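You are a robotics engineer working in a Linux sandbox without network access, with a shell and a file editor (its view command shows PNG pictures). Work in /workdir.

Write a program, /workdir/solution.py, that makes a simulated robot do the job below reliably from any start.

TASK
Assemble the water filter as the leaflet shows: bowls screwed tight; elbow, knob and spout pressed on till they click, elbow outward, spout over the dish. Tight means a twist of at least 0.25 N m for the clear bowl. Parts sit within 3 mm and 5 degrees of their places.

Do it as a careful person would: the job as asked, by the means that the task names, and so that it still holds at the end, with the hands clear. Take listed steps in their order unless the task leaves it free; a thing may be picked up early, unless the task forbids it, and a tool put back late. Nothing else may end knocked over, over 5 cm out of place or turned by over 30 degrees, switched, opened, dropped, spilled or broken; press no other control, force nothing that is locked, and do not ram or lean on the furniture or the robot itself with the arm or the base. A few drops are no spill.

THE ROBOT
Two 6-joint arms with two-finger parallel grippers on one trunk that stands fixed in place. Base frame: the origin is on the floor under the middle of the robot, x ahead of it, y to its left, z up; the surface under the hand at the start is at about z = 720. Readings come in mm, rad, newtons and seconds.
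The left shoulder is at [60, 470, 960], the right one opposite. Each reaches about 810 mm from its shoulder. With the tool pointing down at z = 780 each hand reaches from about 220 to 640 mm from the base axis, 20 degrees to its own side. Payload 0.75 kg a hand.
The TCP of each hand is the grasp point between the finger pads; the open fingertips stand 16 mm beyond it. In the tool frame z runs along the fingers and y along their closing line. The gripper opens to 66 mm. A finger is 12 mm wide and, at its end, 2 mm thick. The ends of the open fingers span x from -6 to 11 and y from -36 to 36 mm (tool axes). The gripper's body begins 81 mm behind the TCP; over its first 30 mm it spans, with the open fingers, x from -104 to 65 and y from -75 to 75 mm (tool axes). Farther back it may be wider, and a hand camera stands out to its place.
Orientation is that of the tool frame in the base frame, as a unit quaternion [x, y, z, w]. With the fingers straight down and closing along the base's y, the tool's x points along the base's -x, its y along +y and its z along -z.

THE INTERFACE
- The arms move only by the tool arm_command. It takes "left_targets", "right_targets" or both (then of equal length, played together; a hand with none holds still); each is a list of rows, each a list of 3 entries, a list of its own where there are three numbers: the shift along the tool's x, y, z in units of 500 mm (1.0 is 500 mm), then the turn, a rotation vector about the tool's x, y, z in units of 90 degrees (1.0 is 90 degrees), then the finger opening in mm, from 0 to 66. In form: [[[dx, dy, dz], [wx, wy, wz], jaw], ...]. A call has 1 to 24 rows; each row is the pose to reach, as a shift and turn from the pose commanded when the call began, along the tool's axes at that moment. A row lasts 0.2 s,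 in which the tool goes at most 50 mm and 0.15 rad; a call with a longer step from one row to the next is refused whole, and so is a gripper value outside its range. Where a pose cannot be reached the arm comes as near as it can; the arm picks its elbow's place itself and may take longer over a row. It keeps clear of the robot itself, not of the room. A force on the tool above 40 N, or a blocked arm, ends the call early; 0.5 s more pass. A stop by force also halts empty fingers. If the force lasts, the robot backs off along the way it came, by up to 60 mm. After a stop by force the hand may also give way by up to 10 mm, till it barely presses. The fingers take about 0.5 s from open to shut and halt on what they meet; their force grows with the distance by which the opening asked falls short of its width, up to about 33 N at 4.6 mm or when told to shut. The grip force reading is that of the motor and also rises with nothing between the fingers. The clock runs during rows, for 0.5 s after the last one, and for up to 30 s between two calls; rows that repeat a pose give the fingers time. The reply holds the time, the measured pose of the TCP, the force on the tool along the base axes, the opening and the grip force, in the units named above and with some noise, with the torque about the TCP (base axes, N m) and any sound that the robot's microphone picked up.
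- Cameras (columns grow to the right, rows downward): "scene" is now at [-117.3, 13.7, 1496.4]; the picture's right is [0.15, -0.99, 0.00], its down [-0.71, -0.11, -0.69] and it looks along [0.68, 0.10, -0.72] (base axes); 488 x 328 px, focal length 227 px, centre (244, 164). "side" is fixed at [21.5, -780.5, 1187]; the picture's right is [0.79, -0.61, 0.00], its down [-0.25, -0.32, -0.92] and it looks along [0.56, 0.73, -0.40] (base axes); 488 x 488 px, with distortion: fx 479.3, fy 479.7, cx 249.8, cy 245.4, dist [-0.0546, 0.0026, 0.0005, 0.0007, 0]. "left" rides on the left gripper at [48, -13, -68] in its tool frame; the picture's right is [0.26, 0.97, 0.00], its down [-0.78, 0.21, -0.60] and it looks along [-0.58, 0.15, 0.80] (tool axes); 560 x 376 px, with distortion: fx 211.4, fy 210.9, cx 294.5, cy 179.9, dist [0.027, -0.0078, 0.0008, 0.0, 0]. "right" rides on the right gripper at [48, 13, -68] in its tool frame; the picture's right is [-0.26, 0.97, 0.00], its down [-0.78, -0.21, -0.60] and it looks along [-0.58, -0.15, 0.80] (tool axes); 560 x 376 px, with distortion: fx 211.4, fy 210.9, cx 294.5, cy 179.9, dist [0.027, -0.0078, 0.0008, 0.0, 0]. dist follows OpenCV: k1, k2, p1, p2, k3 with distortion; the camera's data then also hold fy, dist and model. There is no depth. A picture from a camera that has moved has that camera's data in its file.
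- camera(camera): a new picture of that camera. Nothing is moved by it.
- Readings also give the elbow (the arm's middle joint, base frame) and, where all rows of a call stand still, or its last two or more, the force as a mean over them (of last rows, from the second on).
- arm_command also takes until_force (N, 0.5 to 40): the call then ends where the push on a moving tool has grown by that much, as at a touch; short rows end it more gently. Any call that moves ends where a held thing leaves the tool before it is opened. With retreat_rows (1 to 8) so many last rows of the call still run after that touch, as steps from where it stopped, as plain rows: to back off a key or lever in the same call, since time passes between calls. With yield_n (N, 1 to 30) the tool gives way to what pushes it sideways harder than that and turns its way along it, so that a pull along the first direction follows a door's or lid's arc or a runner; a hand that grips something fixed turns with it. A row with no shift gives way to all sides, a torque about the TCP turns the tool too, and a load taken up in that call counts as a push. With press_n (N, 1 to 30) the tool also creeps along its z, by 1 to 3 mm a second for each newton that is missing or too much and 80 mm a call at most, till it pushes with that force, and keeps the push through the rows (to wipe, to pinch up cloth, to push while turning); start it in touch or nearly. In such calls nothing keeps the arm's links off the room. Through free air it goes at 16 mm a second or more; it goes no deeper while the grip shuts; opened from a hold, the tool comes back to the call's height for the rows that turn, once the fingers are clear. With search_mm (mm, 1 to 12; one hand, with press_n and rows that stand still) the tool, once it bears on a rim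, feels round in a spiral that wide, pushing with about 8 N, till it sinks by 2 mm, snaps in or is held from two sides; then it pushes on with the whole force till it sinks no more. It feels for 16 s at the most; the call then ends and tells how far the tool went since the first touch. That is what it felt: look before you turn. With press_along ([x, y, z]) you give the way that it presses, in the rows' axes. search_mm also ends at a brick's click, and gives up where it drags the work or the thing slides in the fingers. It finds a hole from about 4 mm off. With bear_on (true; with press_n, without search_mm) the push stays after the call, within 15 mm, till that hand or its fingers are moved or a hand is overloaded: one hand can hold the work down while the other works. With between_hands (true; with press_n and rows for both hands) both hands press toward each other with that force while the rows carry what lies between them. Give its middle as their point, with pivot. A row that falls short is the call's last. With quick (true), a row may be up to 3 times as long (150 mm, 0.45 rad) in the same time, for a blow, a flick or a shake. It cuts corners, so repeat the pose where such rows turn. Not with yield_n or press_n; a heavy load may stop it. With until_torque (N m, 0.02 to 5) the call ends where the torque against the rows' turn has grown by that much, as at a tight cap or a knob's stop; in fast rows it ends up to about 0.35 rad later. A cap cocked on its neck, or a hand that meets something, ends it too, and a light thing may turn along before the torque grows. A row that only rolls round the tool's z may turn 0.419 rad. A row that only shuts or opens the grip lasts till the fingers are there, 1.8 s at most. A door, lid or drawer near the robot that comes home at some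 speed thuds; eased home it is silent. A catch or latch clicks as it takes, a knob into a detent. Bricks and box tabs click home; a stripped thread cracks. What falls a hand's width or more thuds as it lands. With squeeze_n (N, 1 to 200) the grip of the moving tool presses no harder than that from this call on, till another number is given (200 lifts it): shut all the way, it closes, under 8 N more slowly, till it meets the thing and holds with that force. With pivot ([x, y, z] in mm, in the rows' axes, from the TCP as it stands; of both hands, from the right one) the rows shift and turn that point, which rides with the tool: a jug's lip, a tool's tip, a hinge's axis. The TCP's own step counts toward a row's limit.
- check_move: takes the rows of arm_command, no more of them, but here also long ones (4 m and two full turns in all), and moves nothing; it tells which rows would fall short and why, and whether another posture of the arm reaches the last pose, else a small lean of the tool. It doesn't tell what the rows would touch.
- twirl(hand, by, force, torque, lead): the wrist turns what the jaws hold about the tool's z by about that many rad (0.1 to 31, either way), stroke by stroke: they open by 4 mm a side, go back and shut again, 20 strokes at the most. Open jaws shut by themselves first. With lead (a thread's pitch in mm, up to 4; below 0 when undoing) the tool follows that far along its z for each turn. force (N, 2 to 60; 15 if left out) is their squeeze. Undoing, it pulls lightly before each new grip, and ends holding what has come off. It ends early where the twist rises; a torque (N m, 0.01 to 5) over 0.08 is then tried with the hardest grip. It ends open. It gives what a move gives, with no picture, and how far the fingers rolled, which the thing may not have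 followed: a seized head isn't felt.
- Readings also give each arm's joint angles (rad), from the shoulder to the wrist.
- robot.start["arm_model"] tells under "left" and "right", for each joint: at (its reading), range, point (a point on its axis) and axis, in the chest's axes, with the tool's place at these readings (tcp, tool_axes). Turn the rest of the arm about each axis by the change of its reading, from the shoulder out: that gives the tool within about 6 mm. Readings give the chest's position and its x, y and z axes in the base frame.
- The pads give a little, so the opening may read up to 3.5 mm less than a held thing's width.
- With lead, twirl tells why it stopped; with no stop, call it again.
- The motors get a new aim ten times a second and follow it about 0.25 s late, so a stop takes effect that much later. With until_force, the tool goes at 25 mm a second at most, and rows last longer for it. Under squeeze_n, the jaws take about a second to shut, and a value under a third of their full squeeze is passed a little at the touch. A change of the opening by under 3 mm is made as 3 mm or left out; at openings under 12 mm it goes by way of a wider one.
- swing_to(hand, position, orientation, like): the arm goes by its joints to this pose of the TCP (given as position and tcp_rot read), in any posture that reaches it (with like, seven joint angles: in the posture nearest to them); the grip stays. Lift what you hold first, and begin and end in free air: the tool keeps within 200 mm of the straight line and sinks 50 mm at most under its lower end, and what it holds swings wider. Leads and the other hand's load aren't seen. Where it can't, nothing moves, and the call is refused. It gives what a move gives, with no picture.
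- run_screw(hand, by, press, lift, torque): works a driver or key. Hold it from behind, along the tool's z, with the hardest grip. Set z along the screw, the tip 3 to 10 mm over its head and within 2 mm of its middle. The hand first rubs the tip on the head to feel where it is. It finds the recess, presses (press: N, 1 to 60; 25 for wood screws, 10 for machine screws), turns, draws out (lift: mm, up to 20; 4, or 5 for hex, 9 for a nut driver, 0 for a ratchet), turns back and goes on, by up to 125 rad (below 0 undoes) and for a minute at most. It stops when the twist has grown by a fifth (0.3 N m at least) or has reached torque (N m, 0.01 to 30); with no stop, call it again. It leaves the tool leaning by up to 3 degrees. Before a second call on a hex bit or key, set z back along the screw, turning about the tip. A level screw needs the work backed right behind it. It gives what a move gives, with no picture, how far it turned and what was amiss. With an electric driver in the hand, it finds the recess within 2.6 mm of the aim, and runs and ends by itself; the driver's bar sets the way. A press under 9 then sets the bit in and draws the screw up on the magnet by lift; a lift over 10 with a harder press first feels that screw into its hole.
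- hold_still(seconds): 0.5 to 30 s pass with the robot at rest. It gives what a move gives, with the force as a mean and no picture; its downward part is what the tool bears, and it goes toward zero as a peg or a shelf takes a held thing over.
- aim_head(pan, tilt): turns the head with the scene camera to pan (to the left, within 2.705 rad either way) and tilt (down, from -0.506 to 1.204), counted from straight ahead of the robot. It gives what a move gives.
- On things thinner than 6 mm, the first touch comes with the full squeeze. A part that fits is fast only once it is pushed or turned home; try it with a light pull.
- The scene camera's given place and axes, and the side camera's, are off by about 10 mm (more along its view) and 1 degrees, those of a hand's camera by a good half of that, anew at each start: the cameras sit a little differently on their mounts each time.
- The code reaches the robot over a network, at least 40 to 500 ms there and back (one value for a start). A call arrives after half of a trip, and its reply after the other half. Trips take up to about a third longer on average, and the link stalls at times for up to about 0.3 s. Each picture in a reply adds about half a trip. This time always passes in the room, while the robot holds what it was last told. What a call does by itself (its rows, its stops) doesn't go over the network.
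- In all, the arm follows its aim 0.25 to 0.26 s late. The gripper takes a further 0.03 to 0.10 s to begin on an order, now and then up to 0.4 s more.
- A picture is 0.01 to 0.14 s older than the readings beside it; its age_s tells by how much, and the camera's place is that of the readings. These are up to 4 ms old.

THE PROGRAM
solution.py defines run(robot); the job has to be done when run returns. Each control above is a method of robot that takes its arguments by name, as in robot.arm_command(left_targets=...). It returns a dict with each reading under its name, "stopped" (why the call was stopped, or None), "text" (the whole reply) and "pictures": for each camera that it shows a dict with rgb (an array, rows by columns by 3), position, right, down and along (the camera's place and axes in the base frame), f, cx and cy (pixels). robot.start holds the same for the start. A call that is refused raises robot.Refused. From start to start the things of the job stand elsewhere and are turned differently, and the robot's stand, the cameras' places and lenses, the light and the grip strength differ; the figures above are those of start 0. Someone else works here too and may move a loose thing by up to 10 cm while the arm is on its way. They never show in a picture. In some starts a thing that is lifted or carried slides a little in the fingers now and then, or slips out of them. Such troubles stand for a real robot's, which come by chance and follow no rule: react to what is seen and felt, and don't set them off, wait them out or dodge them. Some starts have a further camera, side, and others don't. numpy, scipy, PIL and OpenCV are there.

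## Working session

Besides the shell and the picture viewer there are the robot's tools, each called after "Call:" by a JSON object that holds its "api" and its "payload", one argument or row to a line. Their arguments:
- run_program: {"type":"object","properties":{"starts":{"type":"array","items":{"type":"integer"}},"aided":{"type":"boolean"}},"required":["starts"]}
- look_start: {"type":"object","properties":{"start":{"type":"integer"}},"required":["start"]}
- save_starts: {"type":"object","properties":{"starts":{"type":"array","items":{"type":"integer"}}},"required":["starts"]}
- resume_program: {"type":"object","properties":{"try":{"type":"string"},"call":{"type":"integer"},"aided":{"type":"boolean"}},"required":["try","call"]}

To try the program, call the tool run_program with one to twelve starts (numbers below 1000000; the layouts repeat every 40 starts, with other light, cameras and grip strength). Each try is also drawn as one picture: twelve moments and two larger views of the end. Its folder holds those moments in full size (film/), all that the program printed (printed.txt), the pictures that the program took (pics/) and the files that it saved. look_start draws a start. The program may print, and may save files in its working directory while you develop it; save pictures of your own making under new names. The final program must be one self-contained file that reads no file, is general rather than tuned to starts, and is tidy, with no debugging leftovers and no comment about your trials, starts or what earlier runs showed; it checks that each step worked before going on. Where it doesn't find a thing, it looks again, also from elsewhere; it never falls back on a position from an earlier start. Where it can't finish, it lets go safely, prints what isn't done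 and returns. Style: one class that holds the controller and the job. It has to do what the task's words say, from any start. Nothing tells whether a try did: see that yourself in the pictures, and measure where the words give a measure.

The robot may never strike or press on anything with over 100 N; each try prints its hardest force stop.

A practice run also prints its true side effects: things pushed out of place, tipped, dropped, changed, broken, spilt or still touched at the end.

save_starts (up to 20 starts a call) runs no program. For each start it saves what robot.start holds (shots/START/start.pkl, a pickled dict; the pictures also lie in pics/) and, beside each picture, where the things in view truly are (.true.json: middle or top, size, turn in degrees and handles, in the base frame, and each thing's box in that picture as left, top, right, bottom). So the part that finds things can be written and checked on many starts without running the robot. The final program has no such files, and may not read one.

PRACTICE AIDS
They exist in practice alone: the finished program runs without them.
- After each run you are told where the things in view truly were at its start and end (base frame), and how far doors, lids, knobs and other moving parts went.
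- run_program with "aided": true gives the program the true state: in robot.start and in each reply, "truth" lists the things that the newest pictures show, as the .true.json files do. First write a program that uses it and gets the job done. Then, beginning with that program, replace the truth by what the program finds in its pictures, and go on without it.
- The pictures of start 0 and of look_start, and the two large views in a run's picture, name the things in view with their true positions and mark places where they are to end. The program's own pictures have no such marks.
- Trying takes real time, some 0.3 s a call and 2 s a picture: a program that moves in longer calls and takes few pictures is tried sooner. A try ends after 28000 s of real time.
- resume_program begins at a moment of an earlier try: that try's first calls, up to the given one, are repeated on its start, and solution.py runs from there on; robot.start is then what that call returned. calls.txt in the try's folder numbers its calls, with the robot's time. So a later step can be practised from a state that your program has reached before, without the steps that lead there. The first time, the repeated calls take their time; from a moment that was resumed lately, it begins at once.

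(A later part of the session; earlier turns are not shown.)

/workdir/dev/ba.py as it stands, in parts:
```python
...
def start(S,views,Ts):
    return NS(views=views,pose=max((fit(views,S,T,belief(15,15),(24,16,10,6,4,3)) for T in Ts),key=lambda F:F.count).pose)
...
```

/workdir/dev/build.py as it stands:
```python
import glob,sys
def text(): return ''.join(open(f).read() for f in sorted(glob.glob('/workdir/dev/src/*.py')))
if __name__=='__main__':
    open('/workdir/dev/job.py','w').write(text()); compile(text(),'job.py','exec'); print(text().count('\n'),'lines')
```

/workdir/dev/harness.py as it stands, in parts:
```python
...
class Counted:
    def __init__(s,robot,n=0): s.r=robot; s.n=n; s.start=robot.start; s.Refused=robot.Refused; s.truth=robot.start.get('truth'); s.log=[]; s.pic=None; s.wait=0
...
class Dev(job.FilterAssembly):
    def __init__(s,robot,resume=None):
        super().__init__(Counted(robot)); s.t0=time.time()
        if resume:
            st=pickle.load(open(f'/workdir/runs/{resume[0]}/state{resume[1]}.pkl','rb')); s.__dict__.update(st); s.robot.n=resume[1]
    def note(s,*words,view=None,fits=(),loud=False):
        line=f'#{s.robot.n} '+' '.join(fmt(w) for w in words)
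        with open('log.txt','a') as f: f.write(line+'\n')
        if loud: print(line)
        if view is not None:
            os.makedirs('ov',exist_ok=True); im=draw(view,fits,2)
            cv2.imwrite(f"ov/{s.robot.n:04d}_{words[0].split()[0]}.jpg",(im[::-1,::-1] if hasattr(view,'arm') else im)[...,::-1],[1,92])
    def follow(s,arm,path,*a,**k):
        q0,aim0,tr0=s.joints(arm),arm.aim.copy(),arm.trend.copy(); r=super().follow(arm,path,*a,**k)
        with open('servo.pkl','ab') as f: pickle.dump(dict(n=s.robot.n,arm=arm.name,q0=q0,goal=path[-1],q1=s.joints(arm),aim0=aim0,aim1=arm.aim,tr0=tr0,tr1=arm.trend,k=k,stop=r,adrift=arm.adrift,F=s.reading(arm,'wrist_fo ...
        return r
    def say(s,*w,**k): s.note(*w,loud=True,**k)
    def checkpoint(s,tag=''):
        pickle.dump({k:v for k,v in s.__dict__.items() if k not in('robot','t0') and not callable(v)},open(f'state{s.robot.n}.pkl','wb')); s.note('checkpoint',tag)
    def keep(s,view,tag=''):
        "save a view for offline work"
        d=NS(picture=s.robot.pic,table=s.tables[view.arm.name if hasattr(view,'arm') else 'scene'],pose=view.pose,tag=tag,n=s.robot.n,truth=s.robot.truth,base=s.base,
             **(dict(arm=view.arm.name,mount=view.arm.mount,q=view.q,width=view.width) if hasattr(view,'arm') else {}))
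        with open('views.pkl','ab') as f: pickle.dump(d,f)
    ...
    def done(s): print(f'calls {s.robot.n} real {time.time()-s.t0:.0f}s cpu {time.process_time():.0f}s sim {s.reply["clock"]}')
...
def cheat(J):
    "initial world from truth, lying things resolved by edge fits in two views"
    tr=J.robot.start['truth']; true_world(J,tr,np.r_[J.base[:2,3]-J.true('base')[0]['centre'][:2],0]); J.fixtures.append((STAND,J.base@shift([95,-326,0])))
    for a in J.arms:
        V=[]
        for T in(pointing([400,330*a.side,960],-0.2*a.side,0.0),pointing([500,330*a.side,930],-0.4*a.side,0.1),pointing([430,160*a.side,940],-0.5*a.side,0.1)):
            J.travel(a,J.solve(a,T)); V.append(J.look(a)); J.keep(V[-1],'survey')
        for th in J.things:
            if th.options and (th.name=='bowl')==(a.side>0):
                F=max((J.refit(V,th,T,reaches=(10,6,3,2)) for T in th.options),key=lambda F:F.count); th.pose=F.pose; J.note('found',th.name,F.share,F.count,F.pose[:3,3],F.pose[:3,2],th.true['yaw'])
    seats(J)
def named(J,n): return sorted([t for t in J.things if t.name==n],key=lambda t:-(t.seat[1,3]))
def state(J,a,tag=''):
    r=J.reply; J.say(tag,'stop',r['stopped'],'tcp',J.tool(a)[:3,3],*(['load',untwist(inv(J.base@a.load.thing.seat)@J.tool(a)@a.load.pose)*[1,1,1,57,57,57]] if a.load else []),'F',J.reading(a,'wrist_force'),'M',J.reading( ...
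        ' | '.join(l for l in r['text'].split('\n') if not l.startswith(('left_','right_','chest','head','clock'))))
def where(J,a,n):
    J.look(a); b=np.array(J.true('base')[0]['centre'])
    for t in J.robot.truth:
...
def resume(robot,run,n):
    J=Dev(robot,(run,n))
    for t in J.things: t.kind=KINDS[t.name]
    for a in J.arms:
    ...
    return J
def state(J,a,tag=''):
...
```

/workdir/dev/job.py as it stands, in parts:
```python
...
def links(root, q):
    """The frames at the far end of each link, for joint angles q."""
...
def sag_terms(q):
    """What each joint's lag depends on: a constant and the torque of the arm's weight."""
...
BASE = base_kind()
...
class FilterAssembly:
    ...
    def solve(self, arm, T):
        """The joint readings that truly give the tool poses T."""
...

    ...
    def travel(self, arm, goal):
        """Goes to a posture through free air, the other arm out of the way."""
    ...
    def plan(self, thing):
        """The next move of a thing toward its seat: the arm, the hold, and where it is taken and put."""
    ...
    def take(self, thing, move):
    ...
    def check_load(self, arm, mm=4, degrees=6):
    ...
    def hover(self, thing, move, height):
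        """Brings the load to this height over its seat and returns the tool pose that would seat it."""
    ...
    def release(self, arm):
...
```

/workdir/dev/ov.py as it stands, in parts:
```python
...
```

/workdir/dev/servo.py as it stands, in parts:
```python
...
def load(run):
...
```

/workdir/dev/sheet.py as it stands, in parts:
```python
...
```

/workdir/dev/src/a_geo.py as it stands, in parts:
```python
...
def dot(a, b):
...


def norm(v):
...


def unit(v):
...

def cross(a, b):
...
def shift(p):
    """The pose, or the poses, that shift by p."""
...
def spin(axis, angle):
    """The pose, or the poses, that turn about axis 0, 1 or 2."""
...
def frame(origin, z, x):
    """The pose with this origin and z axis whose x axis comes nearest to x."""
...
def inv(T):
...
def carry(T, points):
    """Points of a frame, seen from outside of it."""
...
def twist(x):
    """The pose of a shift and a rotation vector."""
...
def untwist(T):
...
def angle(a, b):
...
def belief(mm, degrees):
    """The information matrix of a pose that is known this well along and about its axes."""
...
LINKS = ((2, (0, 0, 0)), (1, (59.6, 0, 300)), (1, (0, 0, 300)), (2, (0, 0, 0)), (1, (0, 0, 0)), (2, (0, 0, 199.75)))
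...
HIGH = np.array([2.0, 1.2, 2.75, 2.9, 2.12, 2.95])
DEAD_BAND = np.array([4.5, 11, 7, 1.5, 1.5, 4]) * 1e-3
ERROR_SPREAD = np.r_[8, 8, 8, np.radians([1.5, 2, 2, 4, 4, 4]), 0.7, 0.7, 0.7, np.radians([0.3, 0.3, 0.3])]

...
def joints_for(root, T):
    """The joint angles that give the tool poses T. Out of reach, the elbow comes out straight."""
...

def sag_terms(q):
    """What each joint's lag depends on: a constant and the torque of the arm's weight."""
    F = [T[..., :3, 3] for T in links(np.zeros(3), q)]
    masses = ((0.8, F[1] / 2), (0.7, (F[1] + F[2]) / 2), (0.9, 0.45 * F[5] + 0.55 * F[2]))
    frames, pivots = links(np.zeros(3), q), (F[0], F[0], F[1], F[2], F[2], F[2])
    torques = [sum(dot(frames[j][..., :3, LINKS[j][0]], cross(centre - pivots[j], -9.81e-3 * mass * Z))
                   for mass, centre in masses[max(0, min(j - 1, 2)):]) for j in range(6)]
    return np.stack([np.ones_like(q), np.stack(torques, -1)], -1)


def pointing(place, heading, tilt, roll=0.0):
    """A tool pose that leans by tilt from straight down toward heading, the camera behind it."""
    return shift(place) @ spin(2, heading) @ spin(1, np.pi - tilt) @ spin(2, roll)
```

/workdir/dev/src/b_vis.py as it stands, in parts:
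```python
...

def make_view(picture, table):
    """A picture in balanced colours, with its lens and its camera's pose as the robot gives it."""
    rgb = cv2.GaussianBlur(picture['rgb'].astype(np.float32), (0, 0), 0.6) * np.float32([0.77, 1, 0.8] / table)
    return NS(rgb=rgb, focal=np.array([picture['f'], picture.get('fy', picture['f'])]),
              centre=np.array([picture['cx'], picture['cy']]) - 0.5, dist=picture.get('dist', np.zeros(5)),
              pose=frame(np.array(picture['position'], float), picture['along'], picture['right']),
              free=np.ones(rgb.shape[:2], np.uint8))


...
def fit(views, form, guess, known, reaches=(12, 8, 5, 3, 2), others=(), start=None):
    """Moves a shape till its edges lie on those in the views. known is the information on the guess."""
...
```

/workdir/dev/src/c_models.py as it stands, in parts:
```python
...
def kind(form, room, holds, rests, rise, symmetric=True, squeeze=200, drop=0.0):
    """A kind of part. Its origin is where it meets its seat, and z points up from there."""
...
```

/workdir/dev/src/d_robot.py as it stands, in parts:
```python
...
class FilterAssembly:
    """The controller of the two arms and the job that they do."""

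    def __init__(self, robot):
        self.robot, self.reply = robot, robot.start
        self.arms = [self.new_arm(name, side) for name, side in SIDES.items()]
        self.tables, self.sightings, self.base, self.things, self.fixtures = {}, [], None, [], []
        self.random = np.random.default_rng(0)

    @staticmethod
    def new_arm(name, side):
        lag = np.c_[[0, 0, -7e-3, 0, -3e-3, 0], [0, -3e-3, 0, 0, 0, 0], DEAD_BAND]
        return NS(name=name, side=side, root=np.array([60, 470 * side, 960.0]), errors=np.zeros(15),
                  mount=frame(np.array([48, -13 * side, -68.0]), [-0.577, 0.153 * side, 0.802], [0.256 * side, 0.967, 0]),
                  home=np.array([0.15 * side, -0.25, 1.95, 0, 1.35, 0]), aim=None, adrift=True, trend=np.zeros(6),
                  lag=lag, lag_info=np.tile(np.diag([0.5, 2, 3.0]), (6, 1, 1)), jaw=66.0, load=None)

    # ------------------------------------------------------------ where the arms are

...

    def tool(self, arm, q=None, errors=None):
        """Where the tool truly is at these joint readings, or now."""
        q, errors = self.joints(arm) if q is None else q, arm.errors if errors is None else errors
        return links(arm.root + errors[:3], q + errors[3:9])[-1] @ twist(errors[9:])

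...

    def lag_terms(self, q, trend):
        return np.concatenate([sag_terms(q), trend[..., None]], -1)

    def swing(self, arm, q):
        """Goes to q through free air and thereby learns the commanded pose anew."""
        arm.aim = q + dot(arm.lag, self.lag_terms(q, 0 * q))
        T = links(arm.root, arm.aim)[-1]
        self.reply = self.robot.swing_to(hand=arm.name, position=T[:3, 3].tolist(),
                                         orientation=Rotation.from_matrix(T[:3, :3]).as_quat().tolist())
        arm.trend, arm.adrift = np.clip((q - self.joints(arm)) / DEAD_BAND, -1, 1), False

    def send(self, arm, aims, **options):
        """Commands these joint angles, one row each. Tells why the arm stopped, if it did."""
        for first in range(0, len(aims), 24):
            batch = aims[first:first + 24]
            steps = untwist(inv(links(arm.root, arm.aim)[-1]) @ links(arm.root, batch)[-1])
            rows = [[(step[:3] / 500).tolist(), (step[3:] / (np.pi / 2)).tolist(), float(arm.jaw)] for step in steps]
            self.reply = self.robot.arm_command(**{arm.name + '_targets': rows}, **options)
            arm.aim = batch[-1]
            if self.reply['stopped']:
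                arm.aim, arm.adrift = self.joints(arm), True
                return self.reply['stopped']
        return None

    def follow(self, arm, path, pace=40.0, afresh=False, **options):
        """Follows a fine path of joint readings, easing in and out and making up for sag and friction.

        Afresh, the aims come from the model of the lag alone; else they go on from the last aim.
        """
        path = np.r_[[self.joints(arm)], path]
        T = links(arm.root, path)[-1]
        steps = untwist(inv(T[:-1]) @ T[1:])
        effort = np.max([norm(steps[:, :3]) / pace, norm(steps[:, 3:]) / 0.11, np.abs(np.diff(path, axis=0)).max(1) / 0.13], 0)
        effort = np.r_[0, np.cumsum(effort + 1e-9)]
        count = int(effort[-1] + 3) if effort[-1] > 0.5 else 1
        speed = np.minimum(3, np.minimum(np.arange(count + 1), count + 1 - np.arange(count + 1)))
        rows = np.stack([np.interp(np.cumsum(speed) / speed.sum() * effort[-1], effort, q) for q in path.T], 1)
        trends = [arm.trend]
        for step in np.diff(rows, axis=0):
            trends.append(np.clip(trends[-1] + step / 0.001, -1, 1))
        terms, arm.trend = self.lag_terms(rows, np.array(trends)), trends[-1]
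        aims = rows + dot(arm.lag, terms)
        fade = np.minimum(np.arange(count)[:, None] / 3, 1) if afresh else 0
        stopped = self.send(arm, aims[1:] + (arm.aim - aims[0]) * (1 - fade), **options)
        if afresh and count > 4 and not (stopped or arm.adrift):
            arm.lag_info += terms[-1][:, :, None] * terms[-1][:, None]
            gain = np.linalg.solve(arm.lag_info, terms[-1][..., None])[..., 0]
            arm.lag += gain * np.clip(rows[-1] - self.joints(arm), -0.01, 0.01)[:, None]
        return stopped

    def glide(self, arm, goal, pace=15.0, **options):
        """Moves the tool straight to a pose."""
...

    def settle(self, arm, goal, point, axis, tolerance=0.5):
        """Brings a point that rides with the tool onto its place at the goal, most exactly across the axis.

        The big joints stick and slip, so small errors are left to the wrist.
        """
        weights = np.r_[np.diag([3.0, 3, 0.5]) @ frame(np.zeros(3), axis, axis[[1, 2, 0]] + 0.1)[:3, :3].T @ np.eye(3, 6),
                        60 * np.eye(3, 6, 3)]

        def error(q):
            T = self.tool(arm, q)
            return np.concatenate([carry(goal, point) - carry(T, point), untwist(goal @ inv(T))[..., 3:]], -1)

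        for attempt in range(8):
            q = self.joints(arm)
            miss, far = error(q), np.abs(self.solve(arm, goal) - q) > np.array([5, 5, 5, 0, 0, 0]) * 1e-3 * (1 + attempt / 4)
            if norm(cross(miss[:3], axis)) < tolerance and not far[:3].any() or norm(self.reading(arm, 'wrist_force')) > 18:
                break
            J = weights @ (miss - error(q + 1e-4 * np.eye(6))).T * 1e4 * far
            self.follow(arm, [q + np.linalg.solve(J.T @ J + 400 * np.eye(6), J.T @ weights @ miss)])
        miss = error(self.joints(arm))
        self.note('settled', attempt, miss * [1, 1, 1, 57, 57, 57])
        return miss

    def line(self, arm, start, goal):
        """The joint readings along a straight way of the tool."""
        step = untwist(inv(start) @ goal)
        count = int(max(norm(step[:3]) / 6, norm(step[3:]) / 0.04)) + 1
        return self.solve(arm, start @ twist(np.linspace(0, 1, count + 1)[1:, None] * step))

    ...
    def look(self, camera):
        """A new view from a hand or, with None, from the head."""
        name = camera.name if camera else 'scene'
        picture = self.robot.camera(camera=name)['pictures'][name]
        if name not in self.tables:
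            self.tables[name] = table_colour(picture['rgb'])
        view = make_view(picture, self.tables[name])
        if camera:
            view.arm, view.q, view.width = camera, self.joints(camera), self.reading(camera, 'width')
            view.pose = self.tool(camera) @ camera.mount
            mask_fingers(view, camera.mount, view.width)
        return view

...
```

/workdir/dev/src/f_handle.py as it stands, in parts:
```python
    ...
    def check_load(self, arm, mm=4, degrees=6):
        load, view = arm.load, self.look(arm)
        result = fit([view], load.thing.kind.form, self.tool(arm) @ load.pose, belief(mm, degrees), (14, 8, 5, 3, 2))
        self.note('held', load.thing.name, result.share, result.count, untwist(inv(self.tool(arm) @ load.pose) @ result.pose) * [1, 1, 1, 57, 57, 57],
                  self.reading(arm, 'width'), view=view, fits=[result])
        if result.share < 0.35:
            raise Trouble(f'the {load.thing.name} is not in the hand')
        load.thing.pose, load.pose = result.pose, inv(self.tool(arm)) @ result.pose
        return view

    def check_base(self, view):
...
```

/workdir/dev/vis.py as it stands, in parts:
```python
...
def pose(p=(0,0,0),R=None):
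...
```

```bash
cd /workdir/dev && cat > lagfit.py <<'EOF'
import sys; from show import *; import servo,glob,pickle
runs=sys.argv[1:]
for run in runs:
  D=servo.load(run)
  for arm in('left','right'):
    d=[x for x in D if x['arm']==arm and not x['adrift'] and not x['stop']]
    if len(d)<8: continue
    q=np.array([x['q1'] for x in d]); lag=np.array([x['aim1']-x['q1'] for x in d]); mv=np.array([x['q1']-x['q0'] for x in d]); tr=np.array([x['tr1'] for x in d]); g=sag_terms(q)[...,1]
    print(run,arm,len(d))
    for j in range(6):
        m=(np.abs(mv[:,j])>0.03)&(np.abs(tr[:,j])>0.99)
        if m.sum()<6: continue
        A=np.c_[np.ones(m.sum()),g[m,j],tr[m,j],tr[m,j]*np.abs(g[m,j])]; x=np.linalg.solve(A.T@A+np.diag([0.01,0.05,0.01,0.05]),A.T@lag[m,j]*1e3); print('  ',j,m.sum(),x,'g',g[m,j].min().round(2),g[m,j].max().round(2),'sd',(lag[m,j]*1e3-A@x).std().round(1))
L=pickle.load(open('/workdir/runs/015_start12/id.pkl','rb')); e=np.array([links(np.array([60,470,960.]),d[2])[-1][:3,3]-d[3] for d in L]); print(e.mean(0),e.std(0))
EOF
ls ../runs/*/servo.pkl; python3 lagfit.py 012 013 014; python3 -c "
import pickle;s=pickle.load(open('/workdir/shots/3/start.pkl','rb'));p=s['pictures']['left'];print({k:v for k,v in p.items() if k!='rgb'});print(s['left_position'],s['left_tcp_rot'])"; grep -h -m3 -i "stopped\|commanded" ../runs/013*/calls_dev.txt | cut -c1-900
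```

```text
../runs/014_start12/servo.pkl
../runs/015_start12/servo.pkl
{'position': array([ 278.6,  123.3, 1074.8]), 'right': array([-0.2528,  0.9673,  0.019 ]), 'down': array([0.7833, 0.1931, 0.5909]), 'along': array([ 0.568 ,  0.1643, -0.8065]), 'f': 211.4, 'cx': 294.5, 'cy': 179.9, 'fy': 210.9, 'dist': array([ 0.027 , -0.0078,  0.0008,  0.    ,  0.    ]), 'model': 'radial', 'age_s': 0.04}
[326.0, 137.7, 1007.0] [0.002, 1.0, 0.008, -0.006]
#111 arm_command {'left_targets': 1} :: clock: 144.6 | left_position: [315.9, 81.5, 750.5] | left_tcp_rot: [0.701, 0.713, 0.009, -0.024] | left_wrist_force: [0.0, 0.6, 2.0] | left_moment: [0.0, -0.07, 0.07] | left_width: 49.3 | left_grasp_force: 0.3 | left_joint angles: [0.991, 0.735, 0.0, 1.532, -0.01, 0.925, -0.557] | left_elbow: [193.9, 265.0, 1143.0] | right_position: [355.8, -514.9, 1029.4] | right_tcp_rot: [0.075, 0.996, -0.006, 0.049] | right_wrist_force: [-0.3, -0.7, -0.3] | right_moment: [0.04, 0.01, 0.02] | right_width: 65.5 | right_grasp_force: 0.1 | right_joint angles: [-0.147, -0.255, 0.0, 1.95, -0.005, 1.349, 0.003] | right_elbow: [42.0, -467.1, 1265.1] | left joints allow a turn about the tool's z of: [2.443, -3.491] | chest position: [0.0, 0.2, 960.2] | chest axes: [[1.0, 0.0, 0.0001], [0.0, 1.0, 0.0], [-0.0001, 0.0, 1.0]] | head pan, tilt: [0.133, 0.855] | stops so far: Traceback (most recent call last):
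  File "/workdir/dev/lagfit.py", line 4, in <module>
    D=servo.load(run)
  File "/workdir/dev/servo.py", line 4, in load
    with open(glob.glob(f'/workdir/runs/{run}*')[0]+'/servo.pkl','rb') as f:
         ~~~~^^^^^^^^^^^^^^^^^^^^^^^^^^^^^^^^^^^^^^^^^^^^^^^^^^^^^^^^^
FileNotFoundError: [Errno 2] No such file or directory: '/workdir/runs/012_start12/servo.pkl'
```

```bash
cd /workdir/dev && python3 lagfit.py 014; grep -h "stops so far: [^n]" ../runs/013*/calls_dev.txt | head -3 | sed 's/left_position.*chest position/.../' | cut -c1-600; sed -n 1,5p ../runs/013*/calls.txt | cut -c1-300
```

```text
014 left 13
   1 8 [ 6.53 -3.72 11.56  0.45] g 3.4 8.58 sd 1.5
   4 7 [-2.98  0.29  1.18 -0.45] g -0.04 0.07 sd 1.9
014 right 38
   1 14 [ 6.6  -3.49  5.93  0.76] g 3.36 9.09 sd 3.6
   2 8 [ 17.96  -7.76 -29.76  10.46] g 3.04 3.73 sd 9.0
   4 13 [ -0.79 -10.9    2.02   2.1 ] g -0.04 0.08 sd 5.3
[-0.11 -0.06  0.04] [0.37 0.33 0.38]
#111 arm_command {'left_targets': 1} :: clock: 144.6 | ...: [0.0, 0.2, 960.2] | chest axes: [[1.0, 0.0, 0.0001], [0.0, 1.0, 0.0], [-0.0001, 0.0, 1.0]] | head pan, tilt: [0.133, 0.855] | stops so far: 1, the hardest at 44 N | stopped in row 1 (left hand): the force on the tool passed its limit at 44 N (the readings are from after the stop); the commanded pose is now the measured one | 
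#112 arm_command {'left_targets': 1} :: clock: 145.4 | ...: [-0.1, 0.2, 960.2] | chest axes: [[1.0, 0.0, 0.0001], [0.0, 1.0, 0.0], [-0.0001, 0.0, 1.0]] | head pan, tilt: [0.133, 0.855] | stops so far: 1, the hardest at 44 N | 
#113 arm_command {'left_targets': 1} :: clock: 146.3 | ...: [-0.2, 0.2, 960.2] | chest axes: [[1.0, 0.0, 0.0002], [0.0, 1.0, -0.0001], [-0.0002, 0.0001, 1.0]] | head pan, tilt: [0.133, 0.855] | stops so far: 1, the hardest at 44 N | 
1 1.4 s swing_to
2 3.5 s swing_to
3 3.6 s camera
4 5.4 s arm_command
5 5.5 s camera
```

```bash
cd /workdir/dev && python3 - <<'EOF'
import re
p='src/a_geo.py'; s=open(p).read()
s=s.replace("""DEAD_BAND = np.array([4.5, 11, 7, 1.5, 1.5, 4]) * 1e-3
""","""# How far each joint trails its aim: by itself, for each N m of weight, and the same two against its motion.
LAG = np.array([[0, 0, 5.5, 0], [6.5, -3.6, 7, 0.8], [0, -3.2, 5.5, 0], [0, 0, 1.5, 0], [-1.5, 0, 1.5, 0], [0, 0, 3, 0]]) * 1e-3
""")
a=s.index('def sag_terms'); b=s.index('def pointing')
s=s[:a]+'''def lag_terms(q, trend):
    """What each joint's lag depends on: the torque of the arm's weight and which way it last went."""
    frames = links(np.zeros(3), q)
    F = [T[..., :3, 3] for T in frames]
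    masses = ((0.8, F[1] / 2), (0.7, (F[1] + F[2]) / 2), (0.9, 0.45 * F[5] + 0.55 * F[2]))
    torque = np.stack([sum(dot(frames[j][..., :3, LINKS[j][0]], cross(centre - F[min(j - 1, 2) if j else 0], -9.81e-3 * mass * Z))
                           for mass, centre in masses[max(0, min(j - 1, 2)):]) for j in range(6)], -1)
    return np.stack(np.broadcast_arrays(1.0, torque, trend, trend * np.abs(torque)), -1)


'''+s[b:]
open(p,'w').write(s)
p='src/b_vis.py'; s=open(p).read()
s=s.replace('''def make_view(picture, table):''','''def camera_pose(picture):
    return frame(np.array(picture['position'], float), picture['along'], picture['right'])


def make_view(picture, table):''').replace("""              pose=frame(np.array(picture['position'], float), picture['along'], picture['right']),
              free=""","""              pose=camera_pose(picture), free=""")
open(p,'w').write(s)
p='src/d_robot.py'; s=open(p).read()
a=s.index('    @staticmethod\n    def new_arm'); b=s.index('    def tool(')
s=s[:a]+'''    def new_arm(self, name, side):
        arm = NS(name=name, side=side, root=np.array([60, 470 * side, 960.0]), errors=np.zeros(15), jaw=66.0, load=None,
                 home=np.array([0.15 * side, -0.25, 1.95, 0, 1.35, 0]), aim=None, adrift=True, trend=np.zeros(6),
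                 lag=LAG.copy(), lag_info=np.tile(np.diag([1, 10, 4, 100.0]), (6, 1, 1)))
        arm.mount = arm.given_mount = inv(self.read_pose(arm)) @ camera_pose(self.reply['pictures'][name])
        return arm

    # ------------------------------------------------------------ where the arms are

    def reading(self, arm, name):
        return np.array(self.reply[f'{arm.name}_{name}'], float)

    def read_pose(self, arm):
        return twist(np.r_[self.reading(arm, 'position'), Rotation.from_quat(self.reading(arm, 'tcp_rot')).as_rotvec()])

    def joints(self, arm):
        """The joint readings, from the tool's pose, which is read more finely than they are."""
        return joints_for(arm.root, self.read_pose(arm))

'''+s[b:]
a=s.index('    def lag_terms'); b=s.index('    def send(')
s=s[:a]+'''    def swing(self, arm, q):
        """Goes to q through free air and thereby learns the commanded pose anew."""
        arm.aim = q + dot(arm.lag, lag_terms(q, 0))
        T = links(arm.root, arm.aim)[-1]
        self.reply = self.robot.swing_to(hand=arm.name, position=T[:3, 3].tolist(),
                                         orientation=Rotation.from_matrix(T[:3, :3]).as_quat().tolist())
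        arm.adrift = False

    def bearing(self, arm):
        """Where each joint stands in its band of friction, from -1 to 1."""
        if arm.adrift:
            return arm.trend
        q = self.joints(arm)
        middle, top = (dot(arm.lag, lag_terms(q, trend)) for trend in (0, 1))
        return np.clip((arm.aim - q - middle) / np.maximum(top - middle, 1e-3), -1, 1)

'''+s[b:]
s=s.replace("trends = [arm.trend]","trends = [self.bearing(arm)]").replace("terms, arm.trend = self.lag_terms(rows, np.array(trends))","terms, arm.trend = lag_terms(rows, np.array(trends))")
s=s.replace("np.clip(trends[-1] + step / 0.001, -1, 1)","np.clip(trends[-1] + step / 0.002, -1, 1)")
a=s.index('    def settle('); b=s.index('    def line(')
s=s[:a]+'''    def settle(self, arm, goal, point, axis, across=0.6, along=1.5):
        """Brings a point that rides with the tool this near to its place at the goal, across and along the axis.

        The big joints stick and slip, above all when they turn back, so small errors are left to the wrist.
        """
        weights = np.r_[np.diag([3.0, 3, 0.7]) @ frame(np.zeros(3), axis, axis[[1, 2, 0]] + 0.1)[:3, :3].T @ np.eye(3, 6),
                        50 * np.eye(3, 6, 3)]

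        def error(q):
            T = self.tool(arm, q)
            return np.concatenate([carry(goal, point) - carry(T, point), untwist(goal @ inv(T))[..., 3:]], -1)

        for attempt in range(8):
            q = self.joints(arm)
            miss, wanted = error(q), self.solve(arm, goal) - q
            if norm(cross(miss[:3], axis)) < across and abs(miss[:3] @ axis) < along and norm(miss[3:]) < 0.025:
                break
            free = np.abs(wanted) > np.where(wanted * self.bearing(arm) > 0, [3, 2, 5, 0, 0, 0], [8, 5, 12, 0, 0, 0]) * 1e-3
            J = weights @ (miss - error(q + 1e-4 * np.eye(6))).T * 1e4 * free
            if self.follow(arm, [q + 0.85 * np.linalg.solve(J.T @ J + 400 * np.eye(6), J.T @ weights @ miss)]):
                break
        miss = error(self.joints(arm))
        self.note('settled', attempt, miss * [1, 1, 1, 57, 57, 57])
        return miss

'''+s[b:]
s=s.replace("""            view.arm, view.q, view.width = camera, self.joints(camera), self.reading(camera, 'width')
            view.pose = self.tool(camera) @ camera.mount
""","""            view.arm, view.width = camera, self.reading(camera, 'width')
            view.q = joints_for(camera.root, view.pose @ inv(camera.given_mount))
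            view.tool = self.tool(camera, view.q)
            view.pose = view.tool @ camera.mount
""")
open(p,'w').write(s)
p='src/f_handle.py'; s=open(p).read()
s=s.replace("self.tool(arm) @ load.pose, belief(mm, degrees)","view.tool @ load.pose, belief(mm, degrees)").replace("result.pose, inv(self.tool(arm)) @ result.pose","result.pose, inv(view.tool) @ result.pose")
open(p,'w').write(s)
p='harness.py'; s=open(p).read()
s=s.replace("""    def __init__(s,robot,resume=None):
        super().__init__(Counted(robot)); s.t0=time.time()
        if resume:
""","""    def __init__(s,robot,resume=None):
        s.t0=time.time()
        if not resume: super().__init__(Counted(robot))
        else:
            s.robot=Counted(robot)
""")
s=s.replace("""    for a in J.arms:
        if a.load:""","""    for a in J.arms:
        if not hasattr(a,'given_mount'):
            a.given_mount=inv(J.read_pose(a))@camera_pose(robot.camera(camera=a.name)['pictures'][a.name]); J.robot.n+=1; a.lag=LAG.copy(); a.lag_info=np.tile(np.diag([1, 10, 4, 100.0]), (6, 1, 1))
        if a.load:""")
open(p,'w').write(s)
EOF
python3 build.py && cd .. && cat > solution.py <<'EOF'
import sys; sys.path.insert(0,'/workdir/dev')
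from harness import *
def run(robot):
    J=resume(robot,'014_start12',152); J.base=J.base@shift([2.5,1.5,0])
    for a in J.arms[::-1]: J.swing(a,J.joints(a))
    R=named(J,'ring')
    for k,(a,hd) in enumerate(((J.arms[0],-0.75),(J.arms[1],0.75),(J.arms[1],0.75))):
        th=R[k]; seat=J.base@th.seat; a.jaw=66
        J.travel(a,J.solve(a,pointing(seat[:3,3]+[0,0,85],hd,0))); v=J.look(a); J.keep(v,'ring'); seat=J.check_base(v)@th.seat
        F=max((fit([v],th.kind.form,seat@shift([0,0,9.5])@spin(2,y)@spin(1,-0.3),belief(3,10),(8,5,3,2),[(BASE.form,J.base)]) for y in np.arange(6)),key=lambda F:F.count)
        n=F.pose[:3,2]; high=unit(-n*[1,1,0]); J.say('ring',k,F.share,F.count,carry(inv(seat)@F.pose,2*Z),np.degrees(angle(n,Z)),high,view=v,fits=[F])
        top=seat[:3,3]+15.2*Z
        def hand(p,y):
            Ts=[frame(p,-Z,cross(s*y,-Z))@shift([-2.5,0,-16]) for s in(1,-1)]; return min(Ts,key=lambda T:abs(J.solve(a,T)[5]))
        if k==0:
            a.jaw=16; T=hand(top+high*(19+8)+2*Z,high); J.travel(a,J.solve(a,shift(30*Z)@T)); J.glide(a,shift(9*Z)@T); J.settle(a,shift(9*Z)@T,16*Z,Z); J.glide(a,T,4); state(J,a,'in')
            for d in(4,7,10): J.glide(a,shift(d*high)@T,4); state(J,a,f'drag{d}'); v=J.look(a); J.note('drag',view=v); J.say([ (t['centre'],t['tilt']) for t in J.robot.truth if 'ring' in t['name'] or 'base' in t['name']])
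        if k==1:
            a.jaw=51; T=hand(top-2*Z,cross(high,Z)); J.travel(a,J.solve(a,shift(30*Z)@T)); J.glide(a,shift(9*Z)@T); J.settle(a,shift(9*Z)@T,16*Z,Z)
            for d in(0,-5,-10): J.glide(a,shift(d*Z)@T,4); state(J,a,f'push{d}'); v=J.look(a); J.note('push',view=v); J.say([ (t['centre'],t['tilt']) for t in J.robot.truth if 'ring' in t['name'] or 'base' in t['name']])
        if k==2:
            a.jaw=0; T=hand(top+high*25.5+4*Z,high); J.travel(a,J.solve(a,shift(30*Z)@T)); J.glide(a,shift(9*Z)@T); J.settle(a,shift(9*Z)@T,16*Z,Z)
            for d in(0,-4,-8): J.glide(a,shift(d*Z-d*high/2)@T,4); state(J,a,f'poke{d}'); v=J.look(a); J.note('poke',view=v); J.say([ (t['centre'],t['tilt']) for t in J.robot.truth if 'ring' in t['name'] or 'base' in t['name']])
        J.glide(a,shift(50*Z)@T)
    where(J,a,'ring'); J.checkpoint(); J.done()
EOF
```

```text
1004 lines
```

Call:
{"api": "resume_program", "payload": {
  "try": "014_start12",
  "call": 152,
  "aided": true
}}

```text
start 12: the program ran to its end; ended at 272 s after 64 calls; force stops 0; side effects: none; picture: runs/016_start12/film.png
truly, at the start (base frame, mm): red seal ring middle [314.0, 77.0, 734.0], turned -90.0 degrees; sediment candle middle [712.0, 183.0, 767.0], turned 48.0 degrees; red seal ring middle [316.0, -12.0, 734.0], turned -87.0 degrees; carbon candle middle [295.0, 240.0, 767.0], turned -64.0 degrees; red seal ring middle [314.0, -97.0, 734.0], turned -90.0 degrees; ceramic candle middle [273.0, 389.0, 767.0], turned -40.0 degrees; drip dish middle [626.0, -417.0, 732.0], turned 41.0 degrees; drip grid middle [316.0, -265.0, 727.0], turned -118.0 degrees; clear bowl middle [416.0, 263.0, 748.0], turned 90.0 degrees; clear bowl middle [472.0, 399.0,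 748.0], turned -40.0 degrees; clear bowl middle [517.0, 267.0, 748.0], turned -166.0 degrees; blue inlet elbow middle [402.0, -372.0, 729.0], turned -49.0 degrees; green knob middle [536.0, 13.0, 730.0], turned -168.0 degrees; chrome spout middle [502.0, -356.0, 730.0], turned -140.0 degrees; filter base middle [425.0, -48.0, 746.0], turned -90.0 degrees; leaflet middle [715.0, -89.0, 853.0], turned -94.0 degrees
truly, at the end (base frame, mm): red seal ring middle [427.0, 87.0, 759.0], turned -127.0 degrees; sediment candle middle [712.0, 183.0, 767.0], turned 48.0 degrees; red seal ring middle [427.0, 0.0, 750.0], turned 57.0 degrees; carbon candle middle [295.0, 240.0, 767.0], turned -64.0 degrees; red seal ring middle [426.0, -87.0, 759.0], turned -55.0 degrees; ceramic candle middle [273.0, 389.0, 767.0], turned -40.0 degrees; drip dish middle [626.0, -417.0, 732.0], turned 41.0 degrees; drip grid middle [316.0, -265.0, 727.0], turned -118.0 degrees; clear bowl middle [416.0, 263.0, 748.0], turned 90.0 degrees; clear bowl middle [472.0, 399.0, 748.0], turned -40.0 degrees; clear bowl middle [517.0, 267.0, 748.0], turned -166.0 degrees; blue inlet elbow middle [402.0, -372.0, 729.0], turned -49.0 degrees; green knob middle [536.0, 13.0, 730.0], turned -168.0 degrees; chrome spout middle [502.0, -356.0, 730.0], turned -140.0 degrees; filter base middle [426.0, -47.0, 746.0], turned -90.0 degrees; leaflet middle [715.0, -89.0, 853.0], turned -94.0 degrees
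#160 ring 0 0.70 38 [1.01 0.54 12.0] 15.81 [-0.93 -0.38 -0.00]
#171 in tcp [-23.9 119.0 61.9] F [-3.5 3.1 0.20] M [0.03 0.00 -0.02] w [15.7] [0.10] 
#172 drag4 tcp [-24.3 119.1 61.7] F [1.50 -0.60 -0.30] M [-0.03 -0.09 -0.09] w [15.7] [0.50] 
#173 [([429.0, 87.0, 759.0], 19), ([427.0, -1.0, 759.0], 19), ([426.0, -87.0, 759.0], 20), ([428.0, -47.0, 746.0], 0)]
#174 drag7 tcp [-24.7 119.9 61.1] F [6.9 -5.3 -1.80] M [-0.02 0.05 -0.07] w [16.1] [1.40] 
#175 [([429.0, 87.0, 759.0], 19), ([427.0, -1.0, 759.0], 19), ([427.0, -87.0, 759.0], 19), ([428.0, -47.0, 746.0], 0)]
#176 drag10 tcp [-27.6 121.0 61.7] F [5.7 -1.10 -2.20] M [-0.09 -0.10 -0.10] w [16.1] [1.90] 
#177 [([427.0, 87.0, 759.0], 19), ([425.0, -1.0, 759.0], 19), ([425.0, -87.0, 759.0], 19), ([426.0, -47.0, 746.0], 0)]
#182 ring 1 0.83 71 [-0.90 -1.43 13.4] 17.31 [0.68 0.73 -0.00]
#193 push0 tcp [-0.64 46.6 52.6] F [-4.8 -6.7 1.30] M [-0.02 -0.07 0.00] w [51.1] [0.10] 
#194 [([427.0, 87.0, 759.0], 19), ([427.0, 0.0, 750.0], 0), ([425.0, -87.0, 759.0], 19), ([426.0, -47.0, 746.0], 0)]
#195 push-5 tcp [0.61 48.4 51.7] F [2.00 2.90 -0.30] M [-0.03 0.02 0.05] w [51.1] [0.10] 
#196 [([427.0, 87.0, 759.0], 19), ([427.0, 0.0, 750.0], 0), ([425.0, -87.0, 759.0], 19), ([426.0, -47.0, 746.0], 0)]
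#197 push-10 tcp [0.28 47.9 45.8] F [1.10 0.60 9.5] M [0.06 0.27 0.05] w [50.8] [0.00] 
#198 [([427.0, 87.0, 759.0], 19), ([427.0, 0.0, 750.0], 0), ([425.0, -87.0, 759.0], 19), ([426.0, -47.0, 746.0], 0)]
#201 ring 2 0.91 70 [-0.52 -1.81 12.3] 21.69 [0.46 0.89 -0.00]
#209 poke0 tcp [13.0 -18.2 62.5] F [0.30 1.60 1.10] M [-0.05 0.00 0.01] w [0.00] [21.1] 
#210 [([427.0, 87.0, 759.0], 19), ([427.0, 0.0, 750.0], 0), ([425.0, -87.0, 759.0], 19), ([426.0, -47.0, 746.0], 0)]
#211 poke-4 tcp [12.4 -17.6 58.2] F [-6.2 -5.9 3.7] M [0.00 0.05 -0.04] w [0.00] [21.1] 
#212 [([427.0, 87.0, 759.0], 19), ([427.0, 0.0, 750.0], 0), ([426.0, -87.0, 759.0], 19), ([426.0, -47.0, 746.0], 0)]
#213 poke-8 tcp [13.0 -17.0 57.8] F [-11.7 -12.7 11.8] M [-0.04 0.08 -0.04] w [0.00] [20.9] 
#214 [([427.0, 87.0, 759.0], 19), ([427.0, 0.0, 750.0], 0), ([426.0, -87.0, 759.0], 19), ([426.0, -47.0, 746.0], 0)]
#216   truth red seal ring [-1.00 134.0 39.0] -127.00 19 [744.0, 774.0]
#216   truth red seal ring [-1.00 47.0 30.0] 57.00 0 [748.0, 752.0]
#216   truth red seal ring [-2.00 -40.0 39.0] -55.00 19 [744.0, 774.0]
#216   truth filter base [-2.00 0.00 26.0] -90.00 0 [720.0, 772.0]
calls 216 real 71s cpu 1s sim 271.9
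```

```bash
cd /workdir
cat > solution.py <<'EOF'
import sys; sys.path.insert(0,'/workdir/dev')
from harness import *
def run(robot):
    J=resume(robot,'016_start12',216); J.base=J.base@shift([-1.5,0,0])
    R=named(J,'ring')
    for k,(a,high) in ((2,(J.arms[1],unit([0.46,0.89,0]))),(0,(J.arms[0],unit([-0.93,-0.38,0])))):
        th=R[k]; seat=J.base@th.seat; a.jaw=51
        T=min([frame(seat[:3,3]+15.2*Z,-Z,s*high)@shift([-2.5,0,-16]) for s in(1,-1)],key=lambda T:abs(J.solve(a,T)[5]))
        J.travel(a,J.solve(a,shift(40*Z)@T)); B=J.check_base(J.look(a)); T=B@inv(J.base)@T; J.base=shift([*B[:2,3],720])@spin(2,untwist(B)[5])
        J.glide(a,shift(8*Z)@T); J.settle(a,shift(6*Z)@T,16*Z,Z); J.glide(a,shift(-8*Z)@T,4); state(J,a,'tamp'); J.glide(a,shift(40*Z)@T)
    where(J,a,'ring')
    for th in R: th.pose=J.base@th.seat
    J.checkpoint('rings')
    for n in('sediment','carbon','ceramic'):
        th=named(J,n)[0]; m=J.plan(th); a=m.arm; J.say(n,m.cost,a.name,np.degrees(angle(m.take[:3,2],-Z)))
        if not np.isfinite(m.cost): continue
        J.take(th,m); state(J,a,'taken'); g=J.hover(th,m,27); state(J,a,'hover'); J.checkpoint('hover')
        down=(J.read_pose(a)[:3,:3].T@np.zeros(3)+J.tool(a)[:3,:3].T@-Z).tolist()
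        J.send(a,np.tile(a.aim,(2,1)),press_n=6,search_mm=4,press_along=down); a.adrift=True; state(J,a,'search')
        J.check_load(a); J.release(a); state(J,a,'released'); J.swing(a,J.joints(a)); where(J,a,n); J.check_base(J.look(a))
    J.checkpoint('candles'); J.done()
EOF
```

```text
(no output)
```

Call:
{"api": "resume_program", "payload": {
  "try": "016_start12",
  "call": 216,
  "aided": true
}}

```text
start 12: the program ran to its end; ended at 434 s after 103 calls; force stops 0; side effects: none; picture: runs/017_start12/film.png
truly, at the start (base frame, mm): red seal ring middle [314.0, 77.0, 734.0], turned -90.0 degrees; sediment candle middle [712.0, 183.0, 767.0], turned 48.0 degrees; red seal ring middle [316.0, -12.0, 734.0], turned -87.0 degrees; carbon candle middle [295.0, 240.0, 767.0], turned -64.0 degrees; red seal ring middle [314.0, -97.0, 734.0], turned -90.0 degrees; ceramic candle middle [273.0, 389.0, 767.0], turned -40.0 degrees; drip dish middle [626.0, -417.0, 732.0], turned 41.0 degrees; drip grid middle [316.0, -265.0, 727.0], turned -118.0 degrees; clear bowl middle [416.0, 263.0, 748.0], turned 90.0 degrees; clear bowl middle [472.0, 399.0, 748.0], turned -40.0 degrees; clear bowl middle [517.0, 267.0, 748.0], turned -166.0 degrees; blue inlet elbow middle [402.0, -372.0, 729.0], turned -49.0 degrees; green knob middle [536.0, 13.0, 730.0], turned -168.0 degrees; chrome spout middle [502.0, -356.0, 730.0], turned -140.0 degrees; filter base middle [425.0, -48.0, 746.0], turned -90.0 degrees; leaflet middle [715.0, -89.0, 853.0], turned -94.0 degrees
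truly, at the end (base frame, mm): red seal ring middle [426.0, 88.0, 759.0], turned -126.0 degrees; sediment candle middle [425.0, 88.0, 795.0], turned -41.0 degrees; red seal ring middle [426.0, 1.0, 750.0], turned 57.0 degrees; carbon candle middle [425.0, 1.0, 795.0], turned -39.0 degrees; red seal ring middle [425.0, -86.0, 758.0], turned -53.0 degrees; ceramic candle middle [425.0, -86.0, 795.0], turned 170.0 degrees; drip dish middle [626.0, -417.0, 732.0], turned 41.0 degrees; drip grid middle [316.0, -265.0, 727.0], turned -118.0 degrees; clear bowl middle [416.0, 263.0, 748.0], turned 90.0 degrees; clear bowl middle [472.0, 399.0, 748.0], turned -40.0 degrees; clear bowl middle [517.0, 267.0, 748.0], turned -166.0 degrees; blue inlet elbow middle [402.0, -372.0, 729.0], turned -49.0 degrees; green knob middle [536.0, 13.0, 730.0], turned -168.0 degrees; chrome spout middle [502.0, -356.0, 730.0], turned -140.0 degrees; filter base middle [425.0, -46.0, 746.0], turned -90.0 degrees; leaflet middle [715.0, -89.0, 853.0], turned -94.0 degrees
h red seal ring [1.00 47.0 30.0] 57.00 0 [748.0, 752.0]
#241   truth red seal ring [0.00 -41.0 38.0] -53.00 16 [747.0, 770.0]
#241   truth filter base [0.00 0.00 26.0] -90.00 0 [720.0, 772.0]
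#241 sediment 1.36 left 50.00
#250 taken tcp [281.9 229.7 126.0] load [285.8 91.9 13.4 -0.66 -0.84 -0.02] F [1.40 -0.10 -3.0] M [-0.02 -0.10 0.00] w [38.5] [30.2] 
#262 hover tcp [3.2 138.4 135.3] load [0.08 2.46 25.7 0.87 0.32 -89.1] F [-2.60 0.20 2.00] M [-0.18 -0.13 -0.03] w [38.5] [29.9] 
#263 search tcp [4.2 138.3 113.0] load [1.21 1.92 3.4 0.71 0.07 -88.7] F [-0.80 -1.20 0.40] M [-0.04 -0.04 0.05] w [38.5] [29.8] the left tool went since the first touch: [0.5, 0.5, -21.7] | stopped in row 2 (left hand): it sank and bears again, or is held from two sides; the commanded pose is now the measured one
#266 released tcp [33.8 164.1 157.1] F [-2.70 0.20 -1.70] M [-0.09 -0.05 0.03] w [58.4] [0.00] 
#268   truth sediment candle [0.00 134.0 75.0] -41.00 0 [748.0, 843.0]
#268   truth filter base [0.00 0.00 26.0] -90.00 0 [720.0, 772.0]
#269 carbon 0.34 left 10.00
#279 taken tcp [-132.4 285.6 125.3] load [-132.2 241.1 10.9 -0.03 -0.14 -0.44] F [-0.40 0.60 -2.90] M [-0.03 -0.03 -0.05] w [36.0] [29.0] 
#283 hover tcp [-0.05 44.2 141.7] load [-1.21 -0.34 27.3 0.14 -0.01 29.5] F [1.00 0.70 0.90] M [0.01 0.06 0.07] w [36.0] [29.8] 
#284 search tcp [-1.46 47.8 114.3] load [-1.06 2.00 -0.09 -0.92 -0.76 27.2] F [-2.30 0.50 2.60] M [-0.31 -0.16 0.06] w [35.7] [30.3] the left tool went since the first touch: [-1.7, 3.7, 0.5]
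#287 released tcp [0.22 69.7 168.4] F [3.1 -4.4 -0.90] M [0.01 -0.03 0.04] w [57.7] [0.10] 
#289   truth carbon candle [0.00 47.0 75.0] -39.00 0 [748.0, 843.0]
#289   truth filter base [0.00 0.00 26.0] -90.00 0 [720.0, 772.0]
#290 ceramic 0.82 left 50.00
#306 taken tcp [-149.2 431.3 116.4] load [-151.9 477.8 9.0 0.30 -0.99 4.3] F [0.50 -0.70 -4.8] M [-0.03 -0.10 0.01] w [36.8] [29.9] 
#312 hover tcp [-9.9 -38.9 132.0] load [-3.4 0.73 25.1 0.13 0.24 -134.7] F [-2.30 5.5 0.70] M [0.00 0.01 -0.02] w [36.8] [30.2] 
#313 search tcp [-7.9 -37.1 105.4] load [0.34 0.04 -1.26 0.81 -2.48 -135.6] F [-2.10 2.20 7.7] M [0.06 -0.06 0.07] w [36.0] [29.5] the left tool went since the first touch: [0.1, 2.3, -0.7]
#316 released tcp [-44.0 -10.1 121.7] F [1.40 -5.0 -2.70] M [0.00 0.05 -0.10] w [58.1] [0.10] 
#318   truth ceramic candle [-1.00 -39.0 75.0] 170.00 0 [748.0, 843.0]
#318   truth filter base [-1.00 1.00 26.0] -90.00 0 [720.0, 772.0]
calls 319 real 197s cpu 3s sim 433.2
```

```bash
cd /workdir/dev && cut -c1-200 ../runs/017_start12/log.txt | grep -v truth | head -70; python3 ov.py 017 'base|held' 0.42 4
```

```text
#218 base 0.93 195 [0.21 0.18 -0.24 -0.11 -0.07 0.22]
#227 settled 7 [-1.06 0.62 3.4 -0.74 -0.09 -0.00]
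#228 tamp tcp [2.79 -38.7 55.8] F [-1.80 -5.7 6.3] M [-0.03 -0.01 -0.07] w [52.1] [2.30] 
#233 base 0.93 138 [0.51 -0.05 -0.14 0.03 -0.23 0.13]
#238 settled 4 [-0.50 0.04 -0.48 -0.11 -0.01 0.15]
#239 tamp tcp [2.58 134.3 58.6] F [-1.70 2.30 13.6] M [0.34 0.41 -0.05] w [51.1] [2.30] 
#241 checkpoint rings
#241 sediment 1.36 left 50.00
#243 close sediment 0.79 111 [-0.73 -0.05 2.26 0.44 0.50 0.02]
#245 close sediment 0.64 89 [0.60 -0.48 -0.12 -0.20 -0.37 -0.01]
#247 settled 1 [-0.45 -0.49 -0.22 -0.23 -0.16 0.09]
#248 gripped [38.5] [30.0]
#250 held sediment 0.67 69 [0.09 -2.87 0.55 -0.71 -1.02 -0.00] [38.5]
#250 taken tcp [281.9 229.7 126.0] load [285.8 91.9 13.4 -0.66 -0.84 -0.02] F [1.40 -0.10 -3.0] M [-0.02 -0.10 0.00] w [38.5] [30.2] 
#252 held sediment 0.47 47 [-0.12 -0.65 3.4 0.66 0.72 -0.04] [38.5]
#252 base 0.79 187 [-1.21 -0.37 0.19 0.19 -0.00 -0.04]
#262 settled 7 [-1.19 -2.93 1.98 -0.58 0.34 0.10]
#262 hover tcp [3.2 138.4 135.3] load [0.08 2.46 25.7 0.87 0.32 -89.1] F [-2.60 0.20 2.00] M [-0.18 -0.13 -0.03] w [38.5] [29.9] 
#262 checkpoint hover
#263 search tcp [4.2 138.3 113.0] load [1.21 1.92 3.4 0.71 0.07 -88.7] F [-0.80 -1.20 0.40] M [-0.04 -0.04 0.05] w [38.5] [29.8] the left tool went since the first touch: [0.5, 0.5, -21.7] | stopped i
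#264 held sediment 0.80 82 [0.86 -1.56 0.86 -0.42 -0.69 0.01] [38.5]
#266 released tcp [33.8 164.1 157.1] F [-2.70 0.20 -1.70] M [-0.09 -0.05 0.03] w [58.4] [0.00] 
#269 base 0.78 199 [-1.43 -1.16 0.39 0.14 -0.13 -0.13]
#269 carbon 0.34 left 10.00
#271 close carbon 0.95 146 [1.20 0.88 0.00 -0.12 -0.29 0.00]
#273 close carbon 0.96 149 [0.45 0.15 0.07 -0.12 -0.03 -0.00]
#276 settled 2 [0.70 0.15 -0.06 0.04 0.24 -0.10]
#277 gripped [36.0] [29.7]
#279 held carbon 0.97 124 [-1.47 0.29 -0.45 0.14 -0.26 0.03] [36.0]
#279 taken tcp [-132.4 285.6 125.3] load [-132.2 241.1 10.9 -0.03 -0.14 -0.44] F [-0.40 0.60 -2.90] M [-0.03 -0.03 -0.05] w [36.0] [29.0] 
#281 held carbon 0.95 121 [-0.68 -0.46 0.50 0.04 0.09 -0.02] [36.0]
#281 base 0.99 76 [-1.15 -0.59 1.13 0.04 -0.14 -0.11]
#283 settled 0 [0.08 -0.26 0.86 -0.10 -0.16 -0.17]
#283 hover tcp [-0.05 44.2 141.7] load [-1.21 -0.34 27.3 0.14 -0.01 29.5] F [1.00 0.70 0.90] M [0.01 0.06 0.07] w [36.0] [29.8] 
#283 checkpoint hover
#284 search tcp [-1.46 47.8 114.3] load [-1.06 2.00 -0.09 -0.92 -0.76 27.2] F [-2.30 0.50 2.60] M [-0.31 -0.16 0.06] w [35.7] [30.3] the left tool went since the first touch: [-1.7, 3.7, 0.5]
#285 held carbon 0.71 91 [-2.93 0.08 0.61 0.14 1.26 -0.07] [35.7]
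#287 released tcp [0.22 69.7 168.4] F [3.1 -4.4 -0.90] M [0.01 -0.03 0.04] w [57.7] [0.10] 
#290 base 0.88 69 [-1.20 -0.40 0.88 0.02 -0.07 -0.12]
#290 ceramic 0.82 left 50.00
#292 close ceramic 0.94 144 [2.60 -0.12 -0.54 0.21 0.07 4.3]
#294 close ceramic 0.86 131 [0.79 0.75 -0.91 -0.15 -0.33 -0.01]
#303 settled 7 [1.33 -0.81 1.13 0.40 0.09 -0.46]
#304 gripped [36.8] [29.5]
#306 held ceramic 0.81 104 [-0.43 -0.65 -0.64 0.27 -0.82 -0.00] [36.8]
#306 taken tcp [-149.2 431.3 116.4] load [-151.9 477.8 9.0 0.30 -0.99 4.3] F [0.50 -0.70 -4.8] M [-0.03 -0.10 0.01] w [36.8] [29.9] 
#309 held ceramic 0.85 108 [1.03 -1.36 -0.31 0.21 0.06 -0.13] [36.8]
#309 base 0.92 67 [-3.0 0.95 -0.77 0.15 -0.01 -0.19]
#312 settled 1 [0.23 0.15 0.98 -0.06 0.01 0.14]
#312 hover tcp [-9.9 -38.9 132.0] load [-3.4 0.73 25.1 0.13 0.24 -134.7] F [-2.30 5.5 0.70] M [0.00 0.01 -0.02] w [36.8] [30.2] 
#312 checkpoint hover
#313 search tcp [-7.9 -37.1 105.4] load [0.34 0.04 -1.26 0.81 -2.48 -135.6] F [-2.10 2.20 7.7] M [0.06 -0.06 0.07] w [36.0] [29.5] the left tool went since the first touch: [0.1, 2.3, -0.7]
#314 held ceramic 0.69 86 [2.53 -7.3 0.01 -3.8 -0.53 0.01] [36.0]
#316 released tcp [-44.0 -10.1 121.7] F [1.40 -5.0 -2.70] M [0.00 0.05 -0.10] w [58.1] [0.10] 
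#319 base 0.86 122 [-3.2 0.74 -2.00 0.25 -0.09 -0.22]
#319 checkpoint candles
```

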